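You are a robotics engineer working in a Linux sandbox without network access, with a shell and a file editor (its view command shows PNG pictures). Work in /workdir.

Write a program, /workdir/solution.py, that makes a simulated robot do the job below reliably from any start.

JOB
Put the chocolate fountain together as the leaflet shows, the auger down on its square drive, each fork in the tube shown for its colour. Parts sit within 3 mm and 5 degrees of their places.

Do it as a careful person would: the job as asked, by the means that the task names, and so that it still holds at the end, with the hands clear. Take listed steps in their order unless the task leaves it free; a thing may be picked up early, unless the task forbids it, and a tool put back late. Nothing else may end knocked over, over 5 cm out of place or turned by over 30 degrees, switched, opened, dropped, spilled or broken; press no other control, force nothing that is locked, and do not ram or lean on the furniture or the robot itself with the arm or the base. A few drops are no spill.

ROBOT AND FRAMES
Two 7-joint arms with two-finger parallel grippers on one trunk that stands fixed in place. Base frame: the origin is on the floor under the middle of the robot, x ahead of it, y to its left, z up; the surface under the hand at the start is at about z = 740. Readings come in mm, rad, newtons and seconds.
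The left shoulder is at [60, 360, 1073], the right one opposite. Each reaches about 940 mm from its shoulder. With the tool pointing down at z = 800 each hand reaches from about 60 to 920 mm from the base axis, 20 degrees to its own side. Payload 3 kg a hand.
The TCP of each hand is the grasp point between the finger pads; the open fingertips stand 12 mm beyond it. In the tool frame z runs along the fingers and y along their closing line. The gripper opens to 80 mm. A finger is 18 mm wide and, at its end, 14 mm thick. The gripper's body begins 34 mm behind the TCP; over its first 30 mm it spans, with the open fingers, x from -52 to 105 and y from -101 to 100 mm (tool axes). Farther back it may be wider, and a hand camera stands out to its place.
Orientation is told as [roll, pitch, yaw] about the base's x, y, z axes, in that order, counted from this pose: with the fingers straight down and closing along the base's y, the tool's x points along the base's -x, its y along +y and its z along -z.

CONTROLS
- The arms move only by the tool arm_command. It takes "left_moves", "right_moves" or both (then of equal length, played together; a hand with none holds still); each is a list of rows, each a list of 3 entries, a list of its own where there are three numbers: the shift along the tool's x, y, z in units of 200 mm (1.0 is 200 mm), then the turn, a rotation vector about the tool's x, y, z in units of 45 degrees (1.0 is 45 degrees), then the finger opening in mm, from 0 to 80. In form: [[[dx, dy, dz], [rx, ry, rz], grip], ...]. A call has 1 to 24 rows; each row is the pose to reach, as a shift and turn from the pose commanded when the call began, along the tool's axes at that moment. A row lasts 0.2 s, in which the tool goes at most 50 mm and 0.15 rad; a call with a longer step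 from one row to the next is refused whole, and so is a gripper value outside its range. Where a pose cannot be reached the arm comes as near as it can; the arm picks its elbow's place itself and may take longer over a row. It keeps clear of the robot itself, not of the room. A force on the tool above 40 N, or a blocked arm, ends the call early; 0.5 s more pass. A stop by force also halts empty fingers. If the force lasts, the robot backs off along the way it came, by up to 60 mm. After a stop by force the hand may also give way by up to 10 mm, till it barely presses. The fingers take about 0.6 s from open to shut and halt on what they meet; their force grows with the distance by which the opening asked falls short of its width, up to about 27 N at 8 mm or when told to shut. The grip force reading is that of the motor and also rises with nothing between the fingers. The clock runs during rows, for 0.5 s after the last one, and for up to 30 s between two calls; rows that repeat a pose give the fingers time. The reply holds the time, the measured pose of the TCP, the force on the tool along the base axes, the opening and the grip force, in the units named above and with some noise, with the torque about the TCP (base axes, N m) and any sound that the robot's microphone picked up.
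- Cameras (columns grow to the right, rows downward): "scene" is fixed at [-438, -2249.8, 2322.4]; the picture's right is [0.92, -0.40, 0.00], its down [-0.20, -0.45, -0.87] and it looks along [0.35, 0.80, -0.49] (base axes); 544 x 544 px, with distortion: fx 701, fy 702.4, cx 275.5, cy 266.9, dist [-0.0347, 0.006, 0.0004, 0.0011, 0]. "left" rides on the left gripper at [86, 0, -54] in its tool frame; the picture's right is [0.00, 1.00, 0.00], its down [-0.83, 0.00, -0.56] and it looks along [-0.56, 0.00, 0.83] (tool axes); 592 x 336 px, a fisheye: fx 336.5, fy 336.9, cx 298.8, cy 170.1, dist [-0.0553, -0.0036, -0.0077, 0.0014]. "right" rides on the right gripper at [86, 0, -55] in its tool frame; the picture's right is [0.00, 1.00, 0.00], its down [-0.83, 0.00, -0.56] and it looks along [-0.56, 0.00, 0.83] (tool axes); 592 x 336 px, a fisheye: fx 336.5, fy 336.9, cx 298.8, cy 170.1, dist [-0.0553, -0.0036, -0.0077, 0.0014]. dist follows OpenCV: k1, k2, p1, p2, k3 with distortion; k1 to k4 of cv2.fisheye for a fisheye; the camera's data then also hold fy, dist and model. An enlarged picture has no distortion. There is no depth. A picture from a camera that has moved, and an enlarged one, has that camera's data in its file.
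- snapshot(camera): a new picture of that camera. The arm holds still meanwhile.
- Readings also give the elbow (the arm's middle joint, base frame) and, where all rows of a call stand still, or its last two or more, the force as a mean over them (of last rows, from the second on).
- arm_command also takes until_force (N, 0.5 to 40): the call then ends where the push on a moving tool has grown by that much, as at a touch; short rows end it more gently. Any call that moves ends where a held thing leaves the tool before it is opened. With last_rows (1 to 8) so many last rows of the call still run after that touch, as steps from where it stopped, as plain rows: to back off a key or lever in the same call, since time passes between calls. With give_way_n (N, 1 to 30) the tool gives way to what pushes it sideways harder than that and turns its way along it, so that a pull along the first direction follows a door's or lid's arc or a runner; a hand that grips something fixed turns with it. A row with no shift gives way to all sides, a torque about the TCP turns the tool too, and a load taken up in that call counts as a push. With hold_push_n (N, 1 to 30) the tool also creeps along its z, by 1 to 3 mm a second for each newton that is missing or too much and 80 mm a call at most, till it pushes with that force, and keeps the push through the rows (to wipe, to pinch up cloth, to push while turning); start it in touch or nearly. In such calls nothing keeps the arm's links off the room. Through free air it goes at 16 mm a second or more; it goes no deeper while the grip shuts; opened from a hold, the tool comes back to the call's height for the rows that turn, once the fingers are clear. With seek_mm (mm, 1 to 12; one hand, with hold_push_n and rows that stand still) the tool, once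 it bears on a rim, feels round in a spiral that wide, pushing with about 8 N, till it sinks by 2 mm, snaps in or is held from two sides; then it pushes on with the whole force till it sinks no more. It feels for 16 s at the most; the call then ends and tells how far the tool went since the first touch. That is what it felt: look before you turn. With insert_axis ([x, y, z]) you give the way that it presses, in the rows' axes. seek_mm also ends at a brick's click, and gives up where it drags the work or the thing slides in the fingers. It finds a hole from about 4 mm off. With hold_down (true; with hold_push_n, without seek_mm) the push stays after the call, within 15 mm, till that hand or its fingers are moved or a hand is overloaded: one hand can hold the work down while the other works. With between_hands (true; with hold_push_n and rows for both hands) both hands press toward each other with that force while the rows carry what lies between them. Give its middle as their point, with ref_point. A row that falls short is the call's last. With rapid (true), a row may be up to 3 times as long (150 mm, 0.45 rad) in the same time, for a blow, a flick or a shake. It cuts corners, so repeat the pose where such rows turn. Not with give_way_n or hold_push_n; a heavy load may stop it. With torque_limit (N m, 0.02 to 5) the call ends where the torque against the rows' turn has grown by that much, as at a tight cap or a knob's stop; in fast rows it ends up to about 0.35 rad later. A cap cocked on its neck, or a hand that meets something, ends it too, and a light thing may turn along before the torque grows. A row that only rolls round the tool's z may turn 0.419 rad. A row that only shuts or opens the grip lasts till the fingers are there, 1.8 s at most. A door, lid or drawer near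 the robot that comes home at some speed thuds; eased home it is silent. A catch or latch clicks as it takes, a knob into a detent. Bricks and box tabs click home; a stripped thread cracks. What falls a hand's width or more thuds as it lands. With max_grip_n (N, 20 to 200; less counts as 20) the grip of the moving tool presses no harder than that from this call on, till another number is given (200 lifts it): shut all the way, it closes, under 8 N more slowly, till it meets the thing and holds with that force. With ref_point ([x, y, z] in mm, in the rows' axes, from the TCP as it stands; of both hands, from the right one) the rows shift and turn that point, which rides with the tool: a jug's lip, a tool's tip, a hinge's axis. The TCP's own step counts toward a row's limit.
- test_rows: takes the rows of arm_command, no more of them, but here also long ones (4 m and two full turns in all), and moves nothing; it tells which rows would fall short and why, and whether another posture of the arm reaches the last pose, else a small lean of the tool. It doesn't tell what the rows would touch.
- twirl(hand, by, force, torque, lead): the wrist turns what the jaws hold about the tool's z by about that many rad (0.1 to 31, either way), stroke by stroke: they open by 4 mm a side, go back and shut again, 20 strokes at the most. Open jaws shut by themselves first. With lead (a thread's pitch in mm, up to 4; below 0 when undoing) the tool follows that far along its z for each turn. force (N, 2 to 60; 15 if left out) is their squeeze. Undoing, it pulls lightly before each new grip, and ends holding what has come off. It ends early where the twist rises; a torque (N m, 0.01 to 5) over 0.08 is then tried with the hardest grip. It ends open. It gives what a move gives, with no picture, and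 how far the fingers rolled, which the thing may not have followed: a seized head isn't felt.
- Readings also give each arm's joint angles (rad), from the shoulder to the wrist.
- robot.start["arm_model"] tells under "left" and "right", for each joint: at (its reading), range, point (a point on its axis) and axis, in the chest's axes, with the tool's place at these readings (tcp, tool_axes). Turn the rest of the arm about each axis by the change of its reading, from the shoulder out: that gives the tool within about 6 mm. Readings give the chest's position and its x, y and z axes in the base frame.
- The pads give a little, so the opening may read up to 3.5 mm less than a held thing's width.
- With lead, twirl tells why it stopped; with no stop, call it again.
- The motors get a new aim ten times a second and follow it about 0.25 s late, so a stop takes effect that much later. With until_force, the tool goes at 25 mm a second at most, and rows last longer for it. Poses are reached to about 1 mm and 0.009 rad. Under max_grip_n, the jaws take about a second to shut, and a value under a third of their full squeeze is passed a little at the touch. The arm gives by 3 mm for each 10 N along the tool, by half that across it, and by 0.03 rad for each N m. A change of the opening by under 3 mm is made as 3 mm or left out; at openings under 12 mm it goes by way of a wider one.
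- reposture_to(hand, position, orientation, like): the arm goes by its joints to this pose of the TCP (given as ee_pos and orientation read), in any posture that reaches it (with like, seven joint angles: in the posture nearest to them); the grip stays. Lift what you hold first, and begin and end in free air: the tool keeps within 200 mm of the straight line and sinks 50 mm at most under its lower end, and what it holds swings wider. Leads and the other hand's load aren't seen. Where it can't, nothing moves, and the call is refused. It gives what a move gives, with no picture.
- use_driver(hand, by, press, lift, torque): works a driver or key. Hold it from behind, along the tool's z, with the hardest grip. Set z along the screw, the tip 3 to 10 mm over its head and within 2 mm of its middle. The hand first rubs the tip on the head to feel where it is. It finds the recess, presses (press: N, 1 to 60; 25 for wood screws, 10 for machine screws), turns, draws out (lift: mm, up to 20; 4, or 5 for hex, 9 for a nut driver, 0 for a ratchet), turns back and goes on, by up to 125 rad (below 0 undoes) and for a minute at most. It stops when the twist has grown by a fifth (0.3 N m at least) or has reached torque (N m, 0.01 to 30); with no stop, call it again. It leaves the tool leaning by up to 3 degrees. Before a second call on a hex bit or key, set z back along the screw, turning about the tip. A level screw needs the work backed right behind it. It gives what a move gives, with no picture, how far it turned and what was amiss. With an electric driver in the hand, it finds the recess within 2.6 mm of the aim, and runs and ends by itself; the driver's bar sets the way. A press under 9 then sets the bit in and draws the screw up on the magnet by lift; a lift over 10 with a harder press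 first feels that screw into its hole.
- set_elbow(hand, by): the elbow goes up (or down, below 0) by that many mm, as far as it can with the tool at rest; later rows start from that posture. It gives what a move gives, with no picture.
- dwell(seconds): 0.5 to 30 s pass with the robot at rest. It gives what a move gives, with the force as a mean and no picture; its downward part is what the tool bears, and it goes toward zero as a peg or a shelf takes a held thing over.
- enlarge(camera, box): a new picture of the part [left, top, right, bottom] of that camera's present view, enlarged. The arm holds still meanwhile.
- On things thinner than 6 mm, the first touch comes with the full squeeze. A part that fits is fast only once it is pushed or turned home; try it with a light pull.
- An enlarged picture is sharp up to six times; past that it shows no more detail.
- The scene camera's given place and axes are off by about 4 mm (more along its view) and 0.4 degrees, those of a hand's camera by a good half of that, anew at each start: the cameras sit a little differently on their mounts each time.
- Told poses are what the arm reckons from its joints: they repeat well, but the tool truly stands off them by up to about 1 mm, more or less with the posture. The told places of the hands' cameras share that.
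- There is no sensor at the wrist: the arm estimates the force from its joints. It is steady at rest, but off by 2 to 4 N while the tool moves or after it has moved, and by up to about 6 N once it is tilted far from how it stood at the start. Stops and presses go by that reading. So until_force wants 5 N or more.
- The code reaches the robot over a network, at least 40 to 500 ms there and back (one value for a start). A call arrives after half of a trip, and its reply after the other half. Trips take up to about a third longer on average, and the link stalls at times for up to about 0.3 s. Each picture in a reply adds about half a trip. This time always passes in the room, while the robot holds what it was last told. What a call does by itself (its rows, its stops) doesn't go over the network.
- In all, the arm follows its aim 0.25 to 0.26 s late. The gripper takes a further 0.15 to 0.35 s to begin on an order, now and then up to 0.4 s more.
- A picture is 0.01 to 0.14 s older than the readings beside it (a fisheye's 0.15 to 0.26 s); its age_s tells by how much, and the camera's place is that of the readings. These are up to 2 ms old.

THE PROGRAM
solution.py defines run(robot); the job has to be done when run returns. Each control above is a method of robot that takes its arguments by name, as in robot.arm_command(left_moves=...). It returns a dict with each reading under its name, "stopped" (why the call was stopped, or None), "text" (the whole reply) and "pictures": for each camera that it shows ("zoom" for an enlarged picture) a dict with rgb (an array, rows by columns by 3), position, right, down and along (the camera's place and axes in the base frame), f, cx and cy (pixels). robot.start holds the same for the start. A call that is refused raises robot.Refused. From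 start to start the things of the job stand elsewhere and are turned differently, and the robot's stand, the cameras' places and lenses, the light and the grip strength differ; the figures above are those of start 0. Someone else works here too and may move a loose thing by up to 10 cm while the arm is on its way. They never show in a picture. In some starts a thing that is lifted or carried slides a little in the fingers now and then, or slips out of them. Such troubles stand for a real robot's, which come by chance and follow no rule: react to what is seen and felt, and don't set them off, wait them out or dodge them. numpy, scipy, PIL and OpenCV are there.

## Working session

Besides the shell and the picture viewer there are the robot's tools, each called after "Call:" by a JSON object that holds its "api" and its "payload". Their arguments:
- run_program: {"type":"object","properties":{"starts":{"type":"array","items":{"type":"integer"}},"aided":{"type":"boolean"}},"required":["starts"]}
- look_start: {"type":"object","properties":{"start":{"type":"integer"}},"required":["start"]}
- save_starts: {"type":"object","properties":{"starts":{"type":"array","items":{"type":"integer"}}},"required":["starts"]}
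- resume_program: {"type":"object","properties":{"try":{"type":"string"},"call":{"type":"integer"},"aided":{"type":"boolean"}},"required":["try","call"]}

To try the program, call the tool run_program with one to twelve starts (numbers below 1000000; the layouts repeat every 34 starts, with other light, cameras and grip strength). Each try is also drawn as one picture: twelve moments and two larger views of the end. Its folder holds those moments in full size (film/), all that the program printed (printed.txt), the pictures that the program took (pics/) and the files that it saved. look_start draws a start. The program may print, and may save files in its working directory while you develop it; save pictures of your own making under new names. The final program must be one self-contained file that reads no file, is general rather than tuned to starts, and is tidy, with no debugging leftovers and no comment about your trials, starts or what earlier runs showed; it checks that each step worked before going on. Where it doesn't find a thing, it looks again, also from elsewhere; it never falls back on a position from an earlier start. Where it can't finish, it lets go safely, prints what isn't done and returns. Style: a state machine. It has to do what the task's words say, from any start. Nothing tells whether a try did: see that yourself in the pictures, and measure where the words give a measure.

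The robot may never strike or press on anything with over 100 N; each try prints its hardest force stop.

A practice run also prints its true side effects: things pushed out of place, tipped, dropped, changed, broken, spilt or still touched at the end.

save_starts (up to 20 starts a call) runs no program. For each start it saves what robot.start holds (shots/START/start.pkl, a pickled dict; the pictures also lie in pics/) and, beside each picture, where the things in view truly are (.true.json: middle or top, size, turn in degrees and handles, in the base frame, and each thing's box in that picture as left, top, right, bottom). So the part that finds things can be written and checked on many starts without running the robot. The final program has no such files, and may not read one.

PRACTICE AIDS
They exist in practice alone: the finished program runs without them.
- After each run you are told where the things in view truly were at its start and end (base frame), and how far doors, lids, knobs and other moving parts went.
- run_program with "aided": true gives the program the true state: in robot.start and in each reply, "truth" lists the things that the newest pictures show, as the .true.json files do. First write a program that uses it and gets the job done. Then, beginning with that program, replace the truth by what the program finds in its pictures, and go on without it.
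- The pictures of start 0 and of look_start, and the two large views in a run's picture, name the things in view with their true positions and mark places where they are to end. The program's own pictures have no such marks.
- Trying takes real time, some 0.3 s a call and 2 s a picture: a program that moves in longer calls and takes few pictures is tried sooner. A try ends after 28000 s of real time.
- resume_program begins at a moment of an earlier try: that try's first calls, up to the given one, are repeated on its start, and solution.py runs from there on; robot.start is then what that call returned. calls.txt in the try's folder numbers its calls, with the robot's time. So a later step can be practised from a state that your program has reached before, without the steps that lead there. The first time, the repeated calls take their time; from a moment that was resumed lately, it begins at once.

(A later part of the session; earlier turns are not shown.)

```bash
cd /workdir; cat src/e_space.py src/f_plan.py
```

```text
# ---------------------------------------------------------------------------------- free space

# Balls (x, y, z, radius) in the tool's axes that enclose a hand with its camera, and one finger from its pad out.
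HAND_BALLS = np.array([*((x, y, -45, 12) for x in (-11, 11) for y in np.linspace(-93, 93, 9)),
                       *((0, y, z, 31) for z in (-68, -100) for y in np.linspace(-78, 78, 5)),
                       (-38, 0, -56, 22), (-38, 0, -76, 22), (95, 0, -68, 21), (65, 0, -85, 12), (40, 0, -92, 16),
                       (0, -62, -130, 38), (0, 62, -130, 38), *((0, 0, z, 50) for z in (-135, -180, -220, -262))], float)
FINGER_BALLS = np.array([*itertools.product((-5, 5), (4, 10), (8, 0), (4,)), (0, 16, -20, 11)], float)

# Balls around wrist and forearm: how far toward the elbow, how far aside, and their radius.
ARM_BALLS = np.array([(0, -5, 54), (0, 40, 52), (0, 85, 54), (60, 102, 32), (100, 100, 30), (140, 90, 34),
                      (185, 45, 52), (235, 0, 60), (300, 0, 62), (384, 0, 85)], float)
AMPLE, CRUISE = 25.0, TABLE + 250.0


def finger_balls(opening):
    one = FINGER_BALLS + np.multiply.outer(opening, [0, 0.5, 0, 0])[..., None, :]
    return np.concatenate([one, one * [1, -1, 1, 1]], -2)


def carried(poses, balls):
    """Balls of the tool's axes, in the base frame for each pose."""
    centres = poses[..., None, :3] + balls[..., :3] @ np.swapaxes(tool_axes(poses), -1, -2)
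    return np.concatenate([centres, np.broadcast_to(balls[..., 3:], centres.shape[:-1] + (1,))], -1)


def arm_state(hand, poses):
    """With the elbow up: balls around the forearm, and by how much (mm or degrees) the joints stay off their limits."""
    x, y, z = np.moveaxis(tool_axes(poses), -1, 0)
    flange = poses[..., :3] - 207 * z
    out = unit(flange - shoulder(hand))
    for _ in range(7):
        wrist = flange - 88 * out
        span, line = norm(wrist - shoulder(hand)), unit(wrist - shoulder(hand))
        above = unit(UP - line * line[..., 2:])
        d = np.clip(span, 100, 719)[..., None]
        bend = np.arccos((392.8 ** 2 + d * d - 326.6 ** 2) / (2 * 392.8 * d)) + 0.2116
        fore = np.cos(bend) * line - np.sin(bend) * above
        out = unit(fore - z * dot(fore, z)[..., None])
    pivot = np.cross(z, out)
    twist = np.degrees(np.arccos(np.clip(dot(np.cross(line, above), pivot), -1, 1)))
    flex = np.degrees(np.arccos(np.clip(dot(fore, z), -1, 1)))
    plain = bearing(line) - poses[..., 3]
    roll = SIDE[hand] * (plain + wrap(np.degrees(np.arctan2(dot(out, y), -dot(out, x))) - plain))
    slack = np.min([714 - span, span - 250, 145 - twist, 2 * flex - 16, 165 - flex, 204 - roll, roll + 114], 0)
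    centres = wrist[..., None, :] - ARM_BALLS[:, :1] * fore[..., None, :] + ARM_BALLS[:, 1:2] * SIDE[hand] * pivot[..., None, :]
    return np.concatenate([centres, np.broadcast_to(ARM_BALLS[:, 2:], centres.shape[:-1] + (1,))], -1), slack


def whole_arm(hand, poses, balls):
    return np.concatenate([carried(poses, balls), arm_state(hand, poses)[0]], -2)


def gap_between(balls, others):
    gaps = norm(balls[..., :, None, :3] - others[..., None, :, :3]) - balls[..., :, None, 3] - others[..., None, :, 3]
    return gaps.min((-1, -2))


def effort(change):
    """The length of a move, with a turn counted as the way of the hand's far corners."""
    return np.hypot(norm(change[..., :3]), 2.0 * norm(change[..., 3:]))


def drawn_in(hand, pose):
    """The pose, moved toward its shoulder as far as the arm's reach asks for."""
    options = shifted(pose, np.arange(0, 300, 15)[:, None] * heading(bearing(shoulder(hand) - pose[:3])))
    return options[np.argmax(arm_state(hand, options)[1] > 10)]


class Space:
    """What an arm must keep off: things, the room and the balls of the other arm."""

    def __init__(self, things, room, other=None):
        self.things, self.room, self.other = things, room, other

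    def gap(self, balls, skip=None):
        """The room around each set of balls, as far as it matters."""
        points = balls[..., :3]
        least = self.room.distance(points) if self.room else points[..., 2] - TABLE
        for thing in self.things:
            near = norm(points - (thing.top + thing.foot) / 2) < balls[..., 3] + (220 if thing.kind == "base" else 160)
            if thing is not skip and near.any():
                least[near] = np.minimum(least[near], thing.distance(points[near]))
        least = (least - balls[..., 3]).min(-1)
        return least if self.other is None else np.minimum(least, gap_between(balls, self.other))

    def merit(self, hand, poses, opening, between=None):
        """How good poses are: the room around arm and fingers, less a toll near the joints' limits."""
        arm, slack = arm_state(hand, poses)
        able, merit = slack >= 0, slack - 500
        fingers = carried(poses[able], finger_balls(np.broadcast_to(opening, able.shape)[able]))
        room = np.minimum(self.gap(np.concatenate([carried(poses[able], HAND_BALLS), arm[able]], -2)), 6 * self.gap(fingers, between))
        merit[able] = np.minimum(room, AMPLE) - 0.3 * np.maximum(20 - slack[able], 0)
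        return merit

    def route(self, hand, start, goal, balls, margin):
        """A short chain of straight moves from start to goal that keeps high where it can, or None."""
        nodes = [start, goal]
        for end, lift, pull in itertools.product((start, goal), (45, 100, 170, 250, 330, 410), (0, 130)):
            nodes.append(drawn_in(hand, shifted(end, [-pull, 0, lift])))
        for end, x, y, z in itertools.product((start, goal), (430, 600), (100, 330), (1120, 1270)):
            nodes.append(np.r_[x, y * SIDE[hand], z, end[3:]])
        nodes = np.array(nodes)
        room, slack = self.gap(whole_arm(hand, nodes, balls)), arm_state(hand, nodes)[1]

        def free(i, j):
            poses = np.linspace(nodes[i], nodes[j], int(effort(nodes[j] - nodes[i]) / 12) + 2)
            wanted = np.minimum(room[0] + 0.15 * effort(poses - start), room[1] + 0.15 * effort(poses - goal)) - 2
            return (arm_state(hand, poses)[1].min() >= min(0.0, slack[:2].min() - 2)
                    and (self.gap(whole_arm(hand, poses, balls)) >= np.minimum(wanted, margin)).all())

        steps, low = nodes[:, None] - nodes, np.maximum(CRUISE - carried(nodes, balls)[..., 2].min(1), 0)
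        cost = effort(steps) + 15 + norm(steps[..., :2]) * np.maximum(low[:, None], low) / 40
        cost[:, 2 + np.flatnonzero((room[2:] < min(margin, room[:2].min())) | (slack[2:] < 0))] = 0
        proven = set()
        while True:
            before = dijkstra(cost, indices=0, return_predecessors=True)[1]
            if before[1] < 0:
                return None
            chain = [1]
            while chain[0]:
                chain.insert(0, before[chain[0]])
            for leg in zip(chain, chain[1:]):
                if leg not in proven and not free(*leg):
                    cost[leg] = 0
                    break
                proven.add(leg)
            else:
                return nodes[chain[1:]]


class Scene:
    """What is known of the table and of the work done."""

    def __init__(self):
        self.base = self.pot = self.room = self.rest = self.order = None
        self.loose, self.planted, self.built = [], [], 0

    def wanted(self):
        return [kind for kind, _ in STEPS[self.built:]]

    def wanted_forks(self):
        return [colour for colour in COLOURS if colour not in self.planted]

    def seat(self, step):
        kind, height = STEPS[step]
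        return Thing(kind, np.r_[self.base.top[:2], TABLE + height], self.base.axes)

    def tower_top(self):
        """What the next part goes on."""
        return [self.base, *(self.seat(step) for step in range(self.built) if STEPS[step][0] in ("basin", "riser"))][-1]

    def tube(self, colour):
        return Thing("tube", self.base.foot + self.base.axes @ np.r_[TUBE_PLACES[self.order.index(colour)], TUBE_TOP])

    def planted_fork(self, colour):
        return Thing("fork", self.tube(colour).top + HANDLE_LENGTH * UP, self.base.axes, colour)

    def in_pot(self, thing):
        return thing.at(self.pot.foot + (POT_FLOOR + thing.shape.height) * UP, AXES)

    def replace(self, old, new):
        self.loose = [thing for thing in self.loose if thing is not old] + ([new] if new else [])

    def things(self, step=None):
        """All that stands about now, or when the turn of a later step has come."""
        if not self.base:
            return []
        step = self.built if step is None else step
        used = set(self.wanted()) - {kind for kind, _ in STEPS[step:]}
        return [self.base, *([self.pot] if self.pot else []), *map(self.seat, range(step)), *map(self.planted_fork, self.planted),
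                *(thing for thing in self.loose if thing.kind not in used)]

    def space(self, step=None, without=None, other=None):
        return Space([thing for thing in self.things(step) if thing is not without], self.room, other)

    def free_places(self, thing, hands):
        """The thing, laid or stood on bare table in many ways, those with room and near these hands first."""
        others = [other for other in self.things() if other is not thing]
        spots = self.room.plan.grid[::5, ::5].reshape(-1, 2)
        radius = max(body[0] for body in thing.shape.body)
        ways = heading(np.arange(0.0, 360.0, 30.0)) if thing.lying else UP[None]
        points = spots[:, None, None] + (np.linspace(-0.5, 0.5, 5)[:, None] * thing.shape.height * ways[:, None])[..., :2]
        table = np.minimum(self.room.plan.at(self.room.inland, points), self.room.distance(np.insert(points, 2, TABLE + 60, -1)))
        gap = np.min([plan_distance(points, others), table + 10, norm(points - self.rest) - 90], 0).min(-1) - radius
        reach = np.max([norm(spots - shoulder(hand)[:2]) for hand in hands], 0)
        worth = np.where(gap > 18, np.minimum(gap, 60) - 0.2 * np.maximum(reach - 560, 0)[:, None], -np.inf)
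        while worth.max() > -np.inf:
            spot, way = np.unravel_index(worth.argmax(), worth.shape)
            worth[norm(spots - spots[spot]) < 50, way] = -np.inf
            middle = np.r_[spots[spot], TABLE + (radius if thing.lying else thing.shape.height / 2)]
            yield thing.at(middle + thing.shape.height / 2 * ways[way], frame_about(ways[way], UP) if thing.lying else AXES)


# ------------------------------------------------------------------------------------ planning

# A hand takes thing with the pose pick and brings it to target, where the hand that holds it has the pose drop.
Errand = namedtuple("Errand", "score purpose thing hand pick opening target drop", defaults=[None] * 7)

YAWS = np.arange(-270.0, 271.0, 7.5)
WINDINGS = np.array([-360.0, 0.0, 360.0])
PITCHES = (0, 10, 17, 24, 30, 36, 42, 48, -8, -15)
SLIM_PITCHES = (0, -10, -20, -30, 10)
SKEWS = np.array([0, -6, 6, -12, 12, -20, 20, -30, 30, -40, 40, -50, 50], float)
POOR, FAIR, GOOD = -3.0, 8.0, 17.0

# Grips on a lying fork: how far below its top, the yaw from the way its top points, and the pitch.
GIVER_STYLES = list(itertools.product((50, 58), (0,), (0, -8, -15, 10, 20)))
ALL_STYLES = list(itertools.product((50, 58, 30, 9), (0, 180), (0, -8, -15, 10, 20, 30, 40, 46)))


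def tip_reach(pitch):
    """How far the fingertips reach below the TCP."""
    return 12 * np.cos(np.radians(pitch)) + 9 * np.abs(np.sin(np.radians(pitch)))


def top_grips(thing, yaws=YAWS, pitches=None):
    """Poses, by pitch and yaw, that hold an upright thing by its top."""
    pitches = np.array(pitches or (SLIM_PITCHES if thing.kind in SLIM else PITCHES), float)[:, None]
    return pose_of(thing.top + (tip_reach(pitches) - thing.shape.depth)[..., None] * UP, yaws, pitches)


def side_grips(thing, styles, skews):
    """Poses, by style and then by skew and winding, that hold a lying thing with the tips just clear of its bed."""
    depth, flip, pitch = np.array(styles, float).T[..., None]
    tcp = thing.top - depth[..., None] * thing.up + (tip_reach(pitch) - thing.shape.width / 2 + 1)[..., None] * UP
    return pose_of(tcp, wrap(bearing(thing.up) + flip) + np.add.outer(skews, WINDINGS).ravel(), pitch)


def squared(thing, pose):
    """A lying thing as it lies once the fingers have shut on it."""
    return thing.at(thing.top - pose[:3]).out_of(pose[:3], turned(wrap(pose[3] - bearing(thing.up), 180)))


def regripped(pose, thing, seen):
    """The pose for a thing, moved to where the thing has been seen."""
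    if not thing.lying:
        return shifted(pose, seen.top - thing.top)
    turn = wrap(bearing(seen.up) - bearing(thing.up))
    return pose_of(seen.top + turned(turn) @ (pose[:3] - thing.top), pose[3] + turn, pose[4])


def release_opening(thing):
    return thing.shape.width + (7 if thing.kind == "fork" else 14)


def rate(space, hand, poses, opening, lift, between=None):
    """The merit of the worst pose on the way to and from each of these, less a toll for awkward ones."""
    way = np.stack([poses, backed(poses), shifted(poses, lift / 2 * UP), shifted(poses, lift * UP)])
    winding = np.abs(poses[..., 3] - bearing(poses[..., :3] - shoulder(hand)))
    return space.merit(hand, way, opening, between).min(0) - np.maximum(0.12 * poses[..., 4], -0.3 * poses[..., 4]) - 0.01 * winding


def picks(space, hand, thing, styles=None):
    """Poses in which a hand may take a thing, their openings and their ratings."""
    if not thing.lying:
        poses, opening = top_grips(thing), min(thing.shape.width + 22, 80)
        return poses, np.full(len(YAWS), opening), rate(space, hand, poses, opening, lift_off(thing), thing)
    poses, skews = side_grips(thing, styles, SKEWS), np.repeat(SKEWS, len(WINDINGS))
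    openings = thing.shape.width / np.cos(np.radians(skews)) + 18 * np.abs(np.tan(np.radians(skews))) + 9
    ratings, balls = rate(space, hand, poses, openings, lift_off(thing), thing) - 0.2 * np.abs(skews), thing.balls()
    for share in (0.5, 1.0):
        swung = poses[..., None, :3] + (balls[:, :3] - poses[..., None, :3]) @ turned(-share * skews)
        swung = np.concatenate([swung, np.broadcast_to(balls[:, 3:], swung.shape[:-1] + (1,))], -1)
        ratings = np.where(skews == 0, ratings, np.minimum(ratings, 4 * space.gap(swung, thing)))
    return poses, openings, ratings


def lift_off(thing):
    """How far a thing is lifted straight up before it travels."""
    return KINDS["pot"].height + 10 if thing.kind in SLIM and not thing.lying else 30.0


def entry(scene, step):
    """How far over its seat a part's foot is clear of the tower."""
    summit = max([KINDS["base"].height + 15, *(height for _, height in STEPS[:step])])
    return TABLE + summit + 12 - scene.seat(step).foot[2]


def matched(purpose, thing, hand, taking, target, drops, ratings):
    """The best errand whose pick and drop are of one style."""
    poses, openings, takes = taking
    scores = np.minimum(takes.max(1), ratings.max(1))
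    style = np.argmax(scores + 0.1 * (takes.max(1) + ratings.max(1)))
    way = takes[style].argmax()
    return Errand(scores[style], purpose, thing, hand, poses[style, way], openings[way], target, drops[style, ratings[style].argmax()])


def plan_seat(scene, thing, step, instead=None):
    """The errand that seats a part as this step. instead: the same part at the place that it will have left."""
    space, target, options = scene.space(step, instead), scene.seat(step), []
    space.things += [thing] * (instead is not None)
    drops = top_grips(target)
    for hand in HANDS:
        ratings = rate(space, hand, drops, release_opening(thing), entry(scene, step) + 20)
        if thing.kind == "auger":
            ratings = np.minimum(ratings, minimum_filter1d(space.merit(hand, drops, release_opening(thing)), 15, axis=1))
        options.append(matched("seat", thing, hand, picks(space, hand, thing), target, drops, ratings))
    return best(options)


def plan_aside(scene, thing, later, users=()):
    """The errand that puts a thing on the table where later(thing), the score of its next errand, is good."""
    space, options = scene.space(), [Errand(-np.inf)]
    for hand in HANDS:
        taking = picks(space, hand, thing, ALL_STYLES)
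        enough = min(taking[2].max(), GOOD)
        for place in itertools.islice(scene.free_places(thing, (hand, *users)), 60 if enough > POOR else 0):
            if best(options).score >= enough:
                break
            drops = side_grips(place, ALL_STYLES, [0.0]) if thing.lying else top_grips(place)
            option = matched("aside", thing, hand, taking, place, drops,
                             rate(scene.space(without=thing), hand, drops, release_opening(thing), 40.0))
            if option.score > best(options).score:
                options.append(option._replace(score=min(option.score, later(place))))
    return best(options)


def plan_planting(scene, colour, hand):
    """The rating and the pose in which a hand best lets go of a fork in its tube, square to the base if it can."""
    target = scene.planted_fork(colour)
    aslant = np.add.outer(np.arange(-60.0, 61.0, 10.0), WINDINGS).ravel()
    poses = top_grips(target, bearing(-target.axes[:, 0]) + aslant)
    ratings = rate(scene.space(), hand, poses, release_opening(target), target.shape.height - HANDLE_LENGTH + 30)
    ratings -= 8 * (wrap(aslant) != 0) + 0.05 * np.abs(wrap(aslant))
    return ratings.max(), poses.reshape(-1, 5)[ratings.argmax()]


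def plan_fork(scene, fork, taker, instead=None):
    """The errand in which the other hand takes a lying fork and hands it to the taker."""
    space = scene.space(without=instead)
    poses, openings, ratings = picks(space, OTHER[taker], fork, GIVER_STYLES)
    style, way = np.unravel_index(ratings.argmax(), ratings.shape)
    return Errand(ratings.max(), "hand over", fork, OTHER[taker], poses[style, way], openings[way], scene.planted_fork(fork.colour))


def next_part(scene, moved):
    """The errand for the next step, or first one that saves a part which would be hard to take in its turn."""
    waiting, errands = sorted(scene.loose, key=lambda thing: norm(thing.top[:2] - scene.base.top[:2])), []
    for step in range(scene.built, len(STEPS)):
        thing = next((thing for thing in waiting if thing.kind == STEPS[step][0]), None)
        if thing is None:
            if step == scene.built:
                raise Trouble(f"the {scene.seat(step).name} is not in sight")
            continue
        waiting.remove(thing)
        errands.append(plan_seat(scene, thing, step))
        if errands[-1].score < FAIR and thing.kind != "auger" and moved[thing.kind] < 3:
            aside = plan_aside(scene, thing, lambda place: plan_seat(scene, place, step, thing).score)
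            if aside.score > max(errands[-1].score + 4, POOR):
                return aside
    return errands[0]


def next_fork(scene, moved):
    """The best errand for any of the forks: to its tube, or else to where the giving hand can take it."""
    direct, staged = [], []
    forks = [thing for thing in scene.loose if thing.kind == "fork"]
    if not forks:
        raise Trouble(f"the {scene.wanted_forks()[0]} fork is not in sight")
    plantings = {(fork, taker): plan_planting(scene, fork.colour, taker) for fork in forks for taker in HANDS}
    for (fork, taker), (rating, drop) in plantings.items():
        errand = plan_fork(scene, fork, taker)
        direct.append(errand._replace(score=min(errand.score, rating), drop=drop))
    for (fork, taker), (rating, _) in sorted(plantings.items(), key=lambda item: -item[1][0]):
        if best(direct + staged).score < min(FAIR, rating - 4) and moved[fork.colour] < 3:
            aside = plan_aside(scene, fork, lambda place: plan_fork(scene, place, taker, fork).score, (OTHER[taker],))
            staged.append(aside._replace(score=min(aside.score, rating) - 4))
    return best(direct + staged)


def poses_for(load, target, yaws):
    """Poses in which a load, given in the tool's axes, stands or lies as target does."""
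    if target.lying:
        pitch = np.degrees(np.arctan(load.up[2] / load.up[0]))
        yaws = bearing(target.up) + 180 * (load.up[0] > 0) + WINDINGS
    else:
        pitch = np.degrees(np.arctan2(load.up[0], -load.up[2]))
    poses = pose_of(target.foot, yaws, pitch)
    return shifted(poses, -tool_axes(poses) @ load.foot)


def plan_meeting(scene, giver, load, pitch):
    """Where the giver holds its load upright, and the pose in which the other hand takes it by its top."""
    space, taker, options = scene.space(), OTHER[giver], []
    opening, yaws = load.shape.width + 22, SIDE[taker] * np.arange(0.0, 181.0, 15.0)
    hands = np.r_[HAND_BALLS, finger_balls(opening)]
    for top in itertools.product((360, 440, 520), (-140, -50, 50, 140), (1130, 1210)):
        upright = load.at(top, AXES)
        gives = poses_for(load, upright, yaws)
        takes = top_grips(upright, yaws - 180 * SIDE[taker], [pitch])[0]
        ways = np.stack([gives, backed(gives)]), np.stack([takes, backed(takes)])
        scores = np.min([*space.merit(giver, ways[0], opening), *space.merit(taker, ways[1], opening),
                         *gap_between(whole_arm(giver, ways[0], hands), whole_arm(taker, takes, hands)),
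                         np.full(len(yaws), space.gap(upright.balls()) - 15)], 0)
        slack = np.min([*arm_state(giver, ways[0])[1], *arm_state(taker, ways[1])[1]], 0)
        options += zip(scores + 0.05 * np.minimum(slack, 60), gives, takes)
    score, give, take = max(options, key=lambda option: option[0])
    if score < POOR:
        raise Trouble("the hands find no place to meet")
    return give, take


def look_poses(point, pitch, distance):
    """Poses of all yaws in which the camera looks at a point from a distance."""
    poses = pose_of(point, YAWS, pitch)
    return shifted(poses, -tool_axes(poses) @ (CAMERA + distance * SIGHT))


def plan_look(scene, point, distance):
    """The hand and the pose that best see a point."""
    poses = np.concatenate([look_poses(point, pitch, distance) for pitch in (20, 0)])
    ratings = {hand: rate(scene.space(), hand, poses, 80.0, 0.0) + 0.15 * poses[:, 4] for hand in HANDS}
    hand = max(HANDS, key=lambda side: ratings[side].max())
    return hand, poses[ratings[hand].argmax()]


def plan_sights(scene, hand):
    """Poses from which a hand's camera sees the base, from sides and ranges as different as can be."""
    poses = []
    for share, pitch, distance in ((0.0, 0, 240), (0.25, 25, 320), (0.5, 0, 210), (0.75, 25, 210), (1.0, 0, 290)):
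        options = look_poses(scene.base.top + scene.base.axes @ [62, 0, -6], pitch, distance)
        options = options[scene.space().merit(hand, options, 80.0) > 20]
        poses += [options[int(share * (len(options) - 1))]] if len(options) else []
    return poses
```

```bash
cd /workdir; cat src/g_rig.py
```

```text
# ---------------------------------------------------------------------------------------- arms

class Rig:
    """The two arms with their cameras. load: what a hand holds, in its tool's axes."""

    def __init__(self, robot):
        self.robot, self.reply = robot, robot.start
        self.yaw = {hand: np.degrees(self.reply[hand + "_orientation"][2]) for hand in HANDS}
        self.grip = {hand: min(self.opening(hand), 80.0) for hand in HANDS}
        self.load = dict.fromkeys(HANDS)
        self.mount = {hand: np.zeros(6) for hand in HANDS}
        self.lens = {hand: self._view(hand, robot.start["pictures"][hand]) for hand in HANDS}

    def frame(self, hand):
        turn = Rotation.from_euler("xyz", self.reply[hand + "_orientation"]).as_matrix()
        return np.array(self.reply[hand + "_ee_pos"], float), turn * [-1, 1, -1]

    def pose(self, hand):
        tcp, axes = self.frame(hand)
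        yaw = self.yaw[hand] + wrap(bearing(axes[:, 1]) - 90 - self.yaw[hand])
        return pose_of(tcp, yaw, np.degrees(np.arctan2(axes[2, 0], -axes[2, 2])))

    def opening(self, hand):
        return float(self.reply[hand + "_opening"])

    def held(self, hand):
        return self.load[hand].out_of(*self.frame(hand))

    def hold(self, hand, thing):
        self.load[hand] = thing.into(*self.frame(hand))

    def balls(self, hand):
        fingers = finger_balls(max(self.opening(hand), self.grip[hand]))
        return np.concatenate([HAND_BALLS, fingers, *([self.load[hand].balls()] if self.load[hand] else [])])

    def _note(self, reply):
        self.reply = reply
        for hand, load in self.load.items():
            if load and self.opening(hand) < 0.5 * load.shape.width:
                self.load[hand] = None
                raise Trouble(f"the {load.name} has slipped out of the fingers")

    def _command(self, hand, rows, **limits):
        self._note(self.robot.arm_command(**{hand + "_moves": rows}, **limits))
        return bool(self.reply["stopped"])

    def move(self, hand, goal, pace=40.0, **limits):
        """A straight move that starts and ends softly. Tells whether it was stopped."""
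        start, (tcp, axes) = self.pose(hand), self.frame(hand)
        length = max(norm(goal[:3] - start[:3]) / pace, norm(goal[3:] - start[3:]) / 7.0)
        count = int(length) + (1 if length < 0.4 else 3)
        steps = np.minimum(np.minimum(np.arange(count) + 1, np.arange(count, 0, -1)), 3)
        poses = start + np.cumsum(steps)[:, None] / steps.sum() * (goal - start)
        for chunk in np.array_split(poses, 1 + count // 22):
            turns = Rotation.from_matrix(axes.T @ tool_axes(chunk)).as_rotvec(degrees=True) / 45
            rows = [[shift.tolist(), turn.tolist(), self.grip[hand]] for shift, turn in zip((chunk[:, :3] - tcp) @ axes / 200, turns)]
            self.yaw[hand], tcp, axes = chunk[-1, 3], chunk[-1, :3], tool_axes(chunk[-1])
            if self._command(hand, rows, **limits):
                return True
        return False

    def go(self, hand, goal, pace=40.0):
        if self.move(hand, goal, pace):
            raise Trouble(f"the {hand} arm was stopped: {self.reply['stopped']}")

    def raise_elbow(self, hand):
        """Undoes the roll of the upper arm, which builds up as the tool turns and swings the elbow aside."""
        for _ in range(2):
            joints = np.array(self.reply[hand + "_joint angles"], float)
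            if abs(joints[2]) > 0.16:
                joints[[0, 2]] += 1.25 * joints[2] * np.array([np.cos(joints[1]), -1])
                self._note(self.robot.reposture_to(hand=hand, position=self.reply[hand + "_ee_pos"],
                                                   orientation=self.reply[hand + "_orientation"], like=joints.tolist()))

    def settle(self, hand, goal):
        """Goes to a nearby pose as exactly as the arm can."""
        for _ in range(4):
            if effort(goal - self.pose(hand)) < 0.6:
                return
            self.go(hand, goal, 20.0)
        if effort(goal - self.pose(hand)) > 4:
            raise Trouble(f"the {hand} hand does not reach its place")

    def feel(self, hand, shift, force=8.0):
        """Moves slowly by a shift, till a touch at most. Tells whether there was one."""
        return self.move(hand, shifted(self.pose(hand), shift), 10.0, until_force=force)

    def fingers(self, hand, opening):
        self.grip[hand] = float(opening)
        self._command(hand, [[[0, 0, 0], [0, 0, 0], self.grip[hand]]])

    def shut_on(self, hand, thing):
        self.fingers(hand, 0)
        if abs(self.opening(hand) - thing.shape.width) > 4:
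            self.fingers(hand, min(thing.shape.width + 12, 80))
            raise Trouble(f"the fingers have not caught the {thing.name}")
        self.hold(hand, thing)

    def let_go(self, hand):
        """Opens a hand, and tells where its load is left."""
        thing, self.load[hand] = self.held(hand), None
        self.fingers(hand, release_opening(thing))
        return thing

    def look(self, hand, points=None, margin=15.0):
        """A picture at rest: an enlarged one that shows these points with a margin, or else the whole view."""
        self._note(self.robot.dwell(seconds=0.5))
        if points is not None:
            lens, (tcp, axes) = self.lens[hand], self.frame(hand)
            points = lens.tcp + (points - tcp) @ axes @ lens.tool.T
            size = np.array(lens.rgb.shape[1::-1])
            pixels = np.clip(lens.project(points), 0, size)
            half = np.ptp(pixels, axis=0).max() / 2
            if half < 0.6 * size.min():
                half = np.clip(half + margin * lens.scale(points.mean(0)), 46, size.min() / 2)
                middle = np.clip((pixels.min(0) + pixels.max(0)) / 2, half, size - half)
                box = [int(value) for value in np.r_[middle - half, middle + half]]
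                return self._view(hand, self.robot.enlarge(camera=hand, box=box)["pictures"]["zoom"])
        return self._view(hand, self.robot.snapshot(camera=hand)["pictures"][hand])

    def look_at(self, hand, *things, among=()):
        eye = carried(self.pose(hand), np.r_[CAMERA, 0][None])[0, :3]
        return self.look(hand, np.concatenate([thing.wire(eye, among)[0] for thing in things]))

    def _view(self, hand, picture):
        return View(picture, *self.frame(hand), self.opening(hand), self.mount[hand])
```

```bash
cd /workdir; cat src/h_job.py
```

```text
# ----------------------------------------------------------------------------------- close looks

PLAIN = 0.42


def fit_upright(view, thing, reach=16.0, among=()):
    """An upright thing that stands at a known height."""
    return fit(view, thing, AXES * [reach, reach, 0.3], among=among)


def fit_auger(view, auger, shifts, turns, pivot, among):
    """The auger, whichever way its flight is turned."""
    spun = [auger.at(auger.top, auger.axes @ turned(angle)) for angle in range(0, 360, 30)]
    return best(fit(view, option, shifts, [*turns, 18 * auger.up], pivot, among) for option in spun)


def fit_lying_fork(view, fork):
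    """A fork on its rest or on the table, pointing either way."""
    middle, yaw = fork.top - HANDLE_LENGTH / 2 * fork.up, bearing(-fork.up)
    options = [lying_fork(fork.colour, middle, yaw + flip, bed) for bed in FORK_BEDS for flip in (0, 180)]
    return best(fit(view, option, AXES * [10, 10, 0.5], [8 * UP], middle) for option in options)


def plain(found):
    if found.score < PLAIN:
        raise Trouble(f"the {found.thing.name} is not where it was")
    found.thing.inspected = True
    return found.thing


# ------------------------------------------------------------------------------------- the job

PARKED = {hand: np.array([400.0, 400.0 * SIDE[hand], 1150.0, 0.0, 0.0]) for hand in HANDS}
SURVEY_POSES = {"left": ((540, 380, 1100, 0, 25), (660, 330, 1080, 0, 0), (560, 100, 1100, 0, 15)),
                "right": ((540, -250, 1100, 0, 25), (660, -220, 1080, 0, 0), (660, -20, 1060, 0, -10))}
SURVEY_AREA = ((290, -500), (1060, 700))
LEAFLET_AREA = ((760, -300), (1000, 100))
ELSEWHERE = np.array([(0, 0, 0, 0, 0), (-30, 50, 30, 20, 0), (20, -50, 10, -20, 0), (-70, 0, 70, 0, -5)], float)
PECKS = np.array([0 * UP, 0 * UP, *(1.5 * heading(np.arange(0, 360, 90))), *(2.8 * heading(np.arange(30, 390, 60))),
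                  *(4.5 * heading(np.arange(0, 360, 45)))])
SEATED, DRIVE_HEIGHT = 6.0, 12.0


class Job:
    """The state machine: each state does one thing, checks it, and returns the next state."""

    MOST_TROUBLES = 7

    def __init__(self, robot):
        self.rig, self.scene = Rig(robot), Scene()
        self.errand = self.plan = self.meeting = None
        self.calibrated = False
        self.troubles, self.moved = Counter(), Counter()

    def run(self):
        state = self.survey
        while state:
            try:
                state = state()
            except (Trouble, self.rig.robot.Refused) as trouble:
                print(f"{state.__name__}: {trouble}")
                self.troubles[self.progress()] += 1
                state = self.recover if self.troubles[self.progress()] < self.MOST_TROUBLES else self.give_up

    def progress(self):
        return self.scene.built + len(self.scene.planted)

    # ------------------------------------------------------------------------------ finding out

    def survey(self):
        scene, views = self.scene, []
        for hand in HANDS:
            for pose in SURVEY_POSES[hand]:
                self.travel(hand, self.lookout(hand, pose))
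                views.append(self.rig.look(hand))
        plan = Plan(views, *SURVEY_AREA, 1.5)
        scene.base = find_base(plan, scene.built == 0)
        standing = [scene.base, *map(scene.seat, range(scene.built))]
        parts = find_parts(plan, ["pot", *(kind for kind in scene.wanted() if kind != "auger")], standing)
        forks = find_forks(plan, scene.wanted_forks(), standing + parts)
        scene.pot = next((part for part in parts if part.kind == "pot"), scene.pot)
        scene.loose = [part for part in parts if part.kind != "pot"] + forks
        if scene.pot and "auger" in scene.wanted():
            scene.loose.append(scene.in_pot(Thing("auger", UP)))
        if scene.room:
            return self.choose if self.calibrated else self.calibrate
        if not scene.pot or len(scene.loose) < len(STEPS) + len(COLOURS) - self.troubles[0]:
            raise Trouble("not all of the kit is in sight")
        self.plan, scene.rest = plan, np.mean([(fork.top + fork.foot)[:2] / 2 for fork in forks or parts], 0)
        return self.read_leaflet

    def read_leaflet(self):
        low, high = np.array(LEAFLET_AREA, float)
        corners = leaflet_marks(np.array([(x, y, TABLE) for x, y in itertools.product(*zip(low, high))]))
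        first, foot, _ = read_marks(self.rig.look("right", corners.reshape(-1, 3)), low, high)
        order, foot, score = read_marks(self.rig.look("right", leaflet_marks(foot), 30), foot[:2] - 15, foot[:2] + 15)
        if order != first or score < 0.3:
            raise Trouble("the leaflet's plan cannot be read")
        print("forks, from the base's +y to its -y:", ", ".join(order))
        self.scene.order, self.scene.room = order, Room(self.plan, self.scene.things(), foot)
        return self.calibrate

    def calibrate(self):
        """Finds how each hand's camera sits on its mount, from several sights of the base."""
        rig, scene = self.rig, self.scene
        for hand in reversed(HANDS):
            sightings, middle = [], scene.base.top + 62 * scene.base.axes[:, 0]
            for pose in plan_sights(scene, hand):
                self.travel(hand, pose, 80)
                view = rig.look_at(hand, scene.base)
                found = fit(view, scene.base, AXES * [10, 10, 8], [4 * UP], middle)
                found = fit(view, found.thing, AXES * 1.5, AXES * 1.0, middle)
                if found.score > PLAIN:
                    sightings.append((view, found.thing))
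            if len(sightings) < 3:
                raise Trouble(f"the {hand} camera has too few sights of the base")
            rig.mount[hand], scene.base = solve_mount(sightings, scene.base)
        self.calibrated = True
        return self.choose

    def choose(self):
        scene = self.scene
        if scene.wanted():
            self.errand = next_part(scene, self.moved)
        elif not scene.wanted_forks():
            return self.finish
        elif not all(thing.inspected for thing in scene.loose):
            return self.inspect_forks
        else:
            self.errand = next_fork(scene, self.moved)
        if self.errand.score < -40:
            raise Trouble("there is no way to take the next thing")
        return self.sight_tower if self.errand.purpose == "seat" else self.take

    def inspect_forks(self):
        scene = self.scene
        first = next(thing for thing in scene.loose if not thing.inspected)
        forks = [thing for thing in scene.loose if not thing.inspected and norm(thing.top - first.top) < 125]
        hand, pose = plan_look(scene, np.mean([(fork.top + fork.foot) / 2 for fork in forks], 0), 240)
        self.travel(hand, pose, 80)
        for fork in forks:
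            scene.replace(fork, plain(fit_lying_fork(self.rig.look_at(hand, fork), fork)))
        return self.choose

    def sight_tower(self):
        """Looks at what the part goes on, with the hand turned as it will be then."""
        scene, hand, top = self.scene, self.errand.hand, self.scene.tower_top()
        self.travel(hand, backed(self.errand.drop), 80)
        seen = plain(fit_upright(self.rig.look_at(hand, top, among=scene.things()), top, 10, scene.things()))
        scene.base = scene.base.at(np.r_[seen.top[:2], scene.base.top[2]])
        self.errand = self.errand._replace(target=scene.seat(scene.built))
        return self.take

    # -------------------------------------------------------------------------------- handling

    def take(self):
        rig, scene, errand = self.rig, self.scene, self.errand
        hand, thing, pose = errand.hand, errand.thing, errand.pick
        self.travel(hand, backed(pose), errand.opening)
        seen = self.inspect(hand, thing)
        scene.replace(thing, seen)
        if norm(seen.top - thing.top) > 14:
            return self.choose
        pose = regripped(pose, thing, seen)
        rig.settle(hand, backed(pose))
        if rig.feel(hand, pose[:3] - rig.pose(hand)[:3]):
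            raise Trouble(f"the hand has met something on its way to the {thing.name}")
        rig.shut_on(hand, squared(seen, rig.pose(hand)) if seen.lying else seen)
        scene.replace(seen, None)
        if thing.kind == "auger":
            rig.go(hand, shifted(rig.pose(hand), (seen.foot - seen.top) * [1, 1, 0]), 5.0)
            rig.hold(hand, seen.at(rig.held(hand).top, frame_about(UP, seen.axes[:, 0])))
        rig.go(hand, shifted(rig.pose(hand), lift_off(thing) * UP), 15.0)
        return {"seat": self.seat, "aside": self.put_aside, "hand over": self.hand_over}[errand.purpose]

    def inspect(self, hand, thing):
        """A loose thing, as it shows from close by."""
        if thing.kind == "fork":
            return plain(fit_lying_fork(self.rig.look_at(hand, thing), thing))
        if thing.kind == "auger":
            view = self.rig.look_at(hand, thing, self.scene.pot)
            self.scene.pot = plain(fit_upright(view, self.scene.pot))
            auger = self.scene.in_pot(thing)
            return plain(fit_auger(view, auger, AXES * [1.2, 1.2, 0.5], 5 * AXES[:2], auger.foot + 35 * UP, [self.scene.pot]))
        view = self.rig.look_at(hand, thing)
        kinds = TIERS if thing.kind in TIERS else [thing.kind]
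        found = best(fit_upright(view, Thing(kind, thing.foot + KINDS[kind].height * UP)) for kind in kinds)
        if found.thing.kind != thing.kind:
            raise Trouble(f"what was taken for the {thing.name} is the {found.thing.name}")
        return plain(found)

    def check_load(self, hand):
        """Finds how the load sits in the fingers now."""
        rig, held = self.rig, self.rig.held(hand)
        view, (tcp, axes) = rig.look_at(hand, held), rig.frame(hand)
        for slide, tilt in ((4, 3), (12, 9), (20, 25)):
            turns = [tilt * axes[:, 1], 1.5 * heading(rig.pose(hand)[3]), *[8 * held.up] * (held.kind == "auger")]
            found = fit(view, held, axes.T * [[slide], [1.5], [slide]], turns, tcp)
            if found.score > PLAIN + 0.1:
                break
        rig.hold(hand, plain(found))

    def bring(self, hand, target, clear, yaw):
        """Carries the load over its target and finds how it sits. Tells the yaw in which to let it down."""
        for spare in (25, 0):
            poses = poses_for(self.rig.load[hand], target, yaw + YAWS)
            ratings = rate(self.scene.space(), hand, poses, release_opening(target), clear + 20) - 0.1 * np.abs(poses[:, 3] - yaw)
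            pose = poses[ratings.argmax()]
            self.travel(hand, drawn_in(hand, shifted(pose, (clear + spare) * UP)))
            if target.lying or not spare:
                return pose[3]
            self.check_load(hand)

    def let_down(self, hand, target, yaw, height, force=8.0):
        """Lowers the load from a height over its target till it touches. Tells how high it stays."""
        poses = poses_for(self.rig.load[hand], target, np.array([yaw]))
        pose = poses[np.abs(poses[:, 3] - yaw).argmin()]
        self.rig.go(hand, shifted(self.rig.pose(hand), max(pose[2] + height - self.rig.pose(hand)[2], 0) * UP), 15.0)
        self.rig.settle(hand, shifted(pose, height * UP))
        self.rig.feel(hand, -(height + SEATED + 2) * UP, force)
        return self.rig.pose(hand)[2] - pose[2]

    def peck(self, hand, target, yaw, clear, rest=0.0):
        """Feels about till the load sinks to its target, or to rest over it. Tells how high it stays."""
        height = clear
        for count, offset in enumerate(PECKS):
            high = self.let_down(hand, target.at(target.top + offset), yaw, height)
            if -SEATED < high < rest + SEATED:
                return high
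            if high < 0 and count > 0:
                break
            height = min(high + 5, clear)
            if count % 6 == 0:
                self.rig.go(hand, shifted(self.rig.pose(hand), (clear - high) * UP), 15.0)
                self.check_load(hand)
                height = clear
        raise Trouble(f"the {target.name} does not go into its place")

    def leave(self, hand):
        """Lets go and draws back. Tells where the load is left."""
        thing = self.rig.let_go(hand)
        self.rig.go(hand, backed(self.rig.pose(hand)), 20.0)
        return thing

    def seat(self):
        hand, target, clear = self.errand.hand, self.errand.target, entry(self.scene, self.scene.built)
        yaw = self.bring(hand, target, clear, self.errand.drop[3])
        if self.peck(hand, target, yaw, clear, DRIVE_HEIGHT * (target.kind == "auger")) > SEATED:
            return self.turn_auger
        return self.check_seated

    def turn_auger(self):
        """Turns the auger step by step till its socket drops over the square drive."""
        hand, target = self.errand.hand, self.errand.target
        held, yaw = self.rig.held(hand), self.rig.pose(hand)[3]
        target = target.at(np.r_[held.foot[:2], target.top[2]])
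        square = wrap(bearing(target.axes[:, 0]) - bearing(held.axes[:, 0]), 90)
        for step in sorted(np.arange(-45, 45, 5.0), key=abs):
            if self.let_down(hand, target, yaw + wrap(square + step, 90), DRIVE_HEIGHT + 3, 6.0) < SEATED:
                return self.check_seated
        raise Trouble("the auger does not drop on its drive")

    def check_seated(self):
        hand, target = self.errand.hand, self.errand.target
        left = self.leave(hand)
        shown, among = target.at(target.top, frame_about(UP, left.axes[:, 0])), self.scene.things()
        found = fit(self.rig.look_at(hand, shown, among=among), shown, AXES * [4, 4, 14], among=among)
        if found.score < PLAIN - 0.1 or norm(found.thing.top - target.top) > 3.5:
            print(f"the {target.name} is not seen in its place")
        if target.kind == "fork":
            self.scene.planted.append(target.colour)
        else:
            self.scene.built += 1
        return self.choose

    def put_aside(self):
        hand, target = self.errand.hand, self.errand.target
        clear = KINDS["pot"].height + 10 if target.kind in SLIM and not target.lying else 15.0
        self.let_down(hand, target, self.bring(hand, target, clear, self.errand.drop[3]), clear, 6.0)
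        self.moved[target.colour or target.kind] += 1
        self.scene.replace(None, target.at(self.leave(hand).top))
        self.scene.loose[-1].inspected = True
        return self.choose

    def hand_over(self):
        rig, giver, taker = self.rig, self.errand.hand, OTHER[self.errand.hand]
        give, take = plan_meeting(self.scene, giver, rig.load[giver], self.errand.drop[4])
        self.travel(giver, give)
        self.travel(taker, backed(take), rig.load[giver].shape.width + 22, alone=False)
        held, (tcp, axes) = rig.held(giver), rig.frame(giver)
        found = fit(rig.look_at(taker, held), held, [8 * UP, 4 * heading(give[3]), 3 * axes[:, 1]], [5 * axes[:, 1], 2 * heading(give[3])], tcp)
        seen = plain(found)
        take = top_grips(seen, take[3], [take[4]])[0, 0]
        rig.settle(taker, backed(take))
        if rig.feel(taker, take[:3] - rig.pose(taker)[:3]):
            raise Trouble(f"the {taker} hand has met something on its way to the {seen.name}")
        rig.shut_on(taker, seen)
        rig.let_go(giver)
        rig.go(giver, backed(rig.pose(giver)), 20.0)
        self.errand = self.errand._replace(hand=taker)
        return self.plant

    def plant(self):
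        hand, colour = self.errand.hand, self.errand.thing.colour
        target, tube = self.scene.planted_fork(colour), self.scene.tube(colour)
        clear = target.shape.height - HANDLE_LENGTH + 10
        yaw = self.bring(hand, target, clear + 10, self.errand.drop[3])
        target = target.at(plain(fit_upright(self.rig.look_at(hand, tube), tube, 12)).top + HANDLE_LENGTH * UP)
        self.errand = self.errand._replace(target=target)
        self.peck(hand, target, yaw, clear)
        return self.check_seated

    # --------------------------------------------------------------------------- moving about

    def travel(self, hand, goal, opening=None, alone=True):
        """Takes a hand to a pose through free space; alone, with the other hand parked."""
        rig, other = self.rig, OTHER[hand]
        if alone and effort(rig.pose(other) - PARKED[other]) > 20:
            self.travel(other, PARKED[other], alone=False)
        space = self.scene.space(other=whole_arm(other, rig.pose(other), rig.balls(other)))
        for margin in (22.0, 10.0, 2.0):
            route = space.route(hand, rig.pose(hand), goal, rig.balls(hand), margin)
            if route is not None:
                break
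        else:
            raise Trouble(f"the {hand} hand finds no free way")
        for leg, end in enumerate(route):
            if opening is not None and leg == len(route) - 1:
                rig.grip[hand] = float(opening)
            start = rig.pose(hand)
            for pose in np.linspace(start, end, 2 + int(effort(end - start) / 330))[1:]:
                rig.go(hand, pose)
                if space.gap(whole_arm(hand, pose, rig.balls(hand))) > 15:
                    rig.raise_elbow(hand)
        if effort(goal - rig.pose(hand)) > 15:
            raise Trouble(f"the {hand} hand does not reach its place")

    def lookout(self, hand, pose):
        """A pose for a survey: another one after each trouble, and high enough."""
        options = shifted(pose + ELSEWHERE[sum(self.troubles.values()) % len(ELSEWHERE)], np.arange(0, 300, 20)[:, None] * UP)
        options = np.array([drawn_in(hand, option) for option in options])
        return options[np.argmax(self.scene.space().gap(whole_arm(hand, options, self.rig.balls(hand))) > 40)]

    # ---------------------------------------------------------------------------------- endings

    def recover(self):
        for hand in HANDS:
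            if self.rig.load[hand]:
                return self.give_up
            self.rig.fingers(hand, max(self.rig.opening(hand), 20))
            self.rig.go(hand, backed(self.rig.pose(hand), 30), 20.0)
        return self.survey

    def finish(self):
        for hand in HANDS:
            self.travel(hand, PARKED[hand], alone=False)
        print("the fountain is assembled")

    def give_up(self):
        print("not done:", ", ".join(self.scene.wanted() + [f"{colour} fork" for colour in self.scene.wanted_forks()]))


def run(robot):
    Job(robot).run()
```

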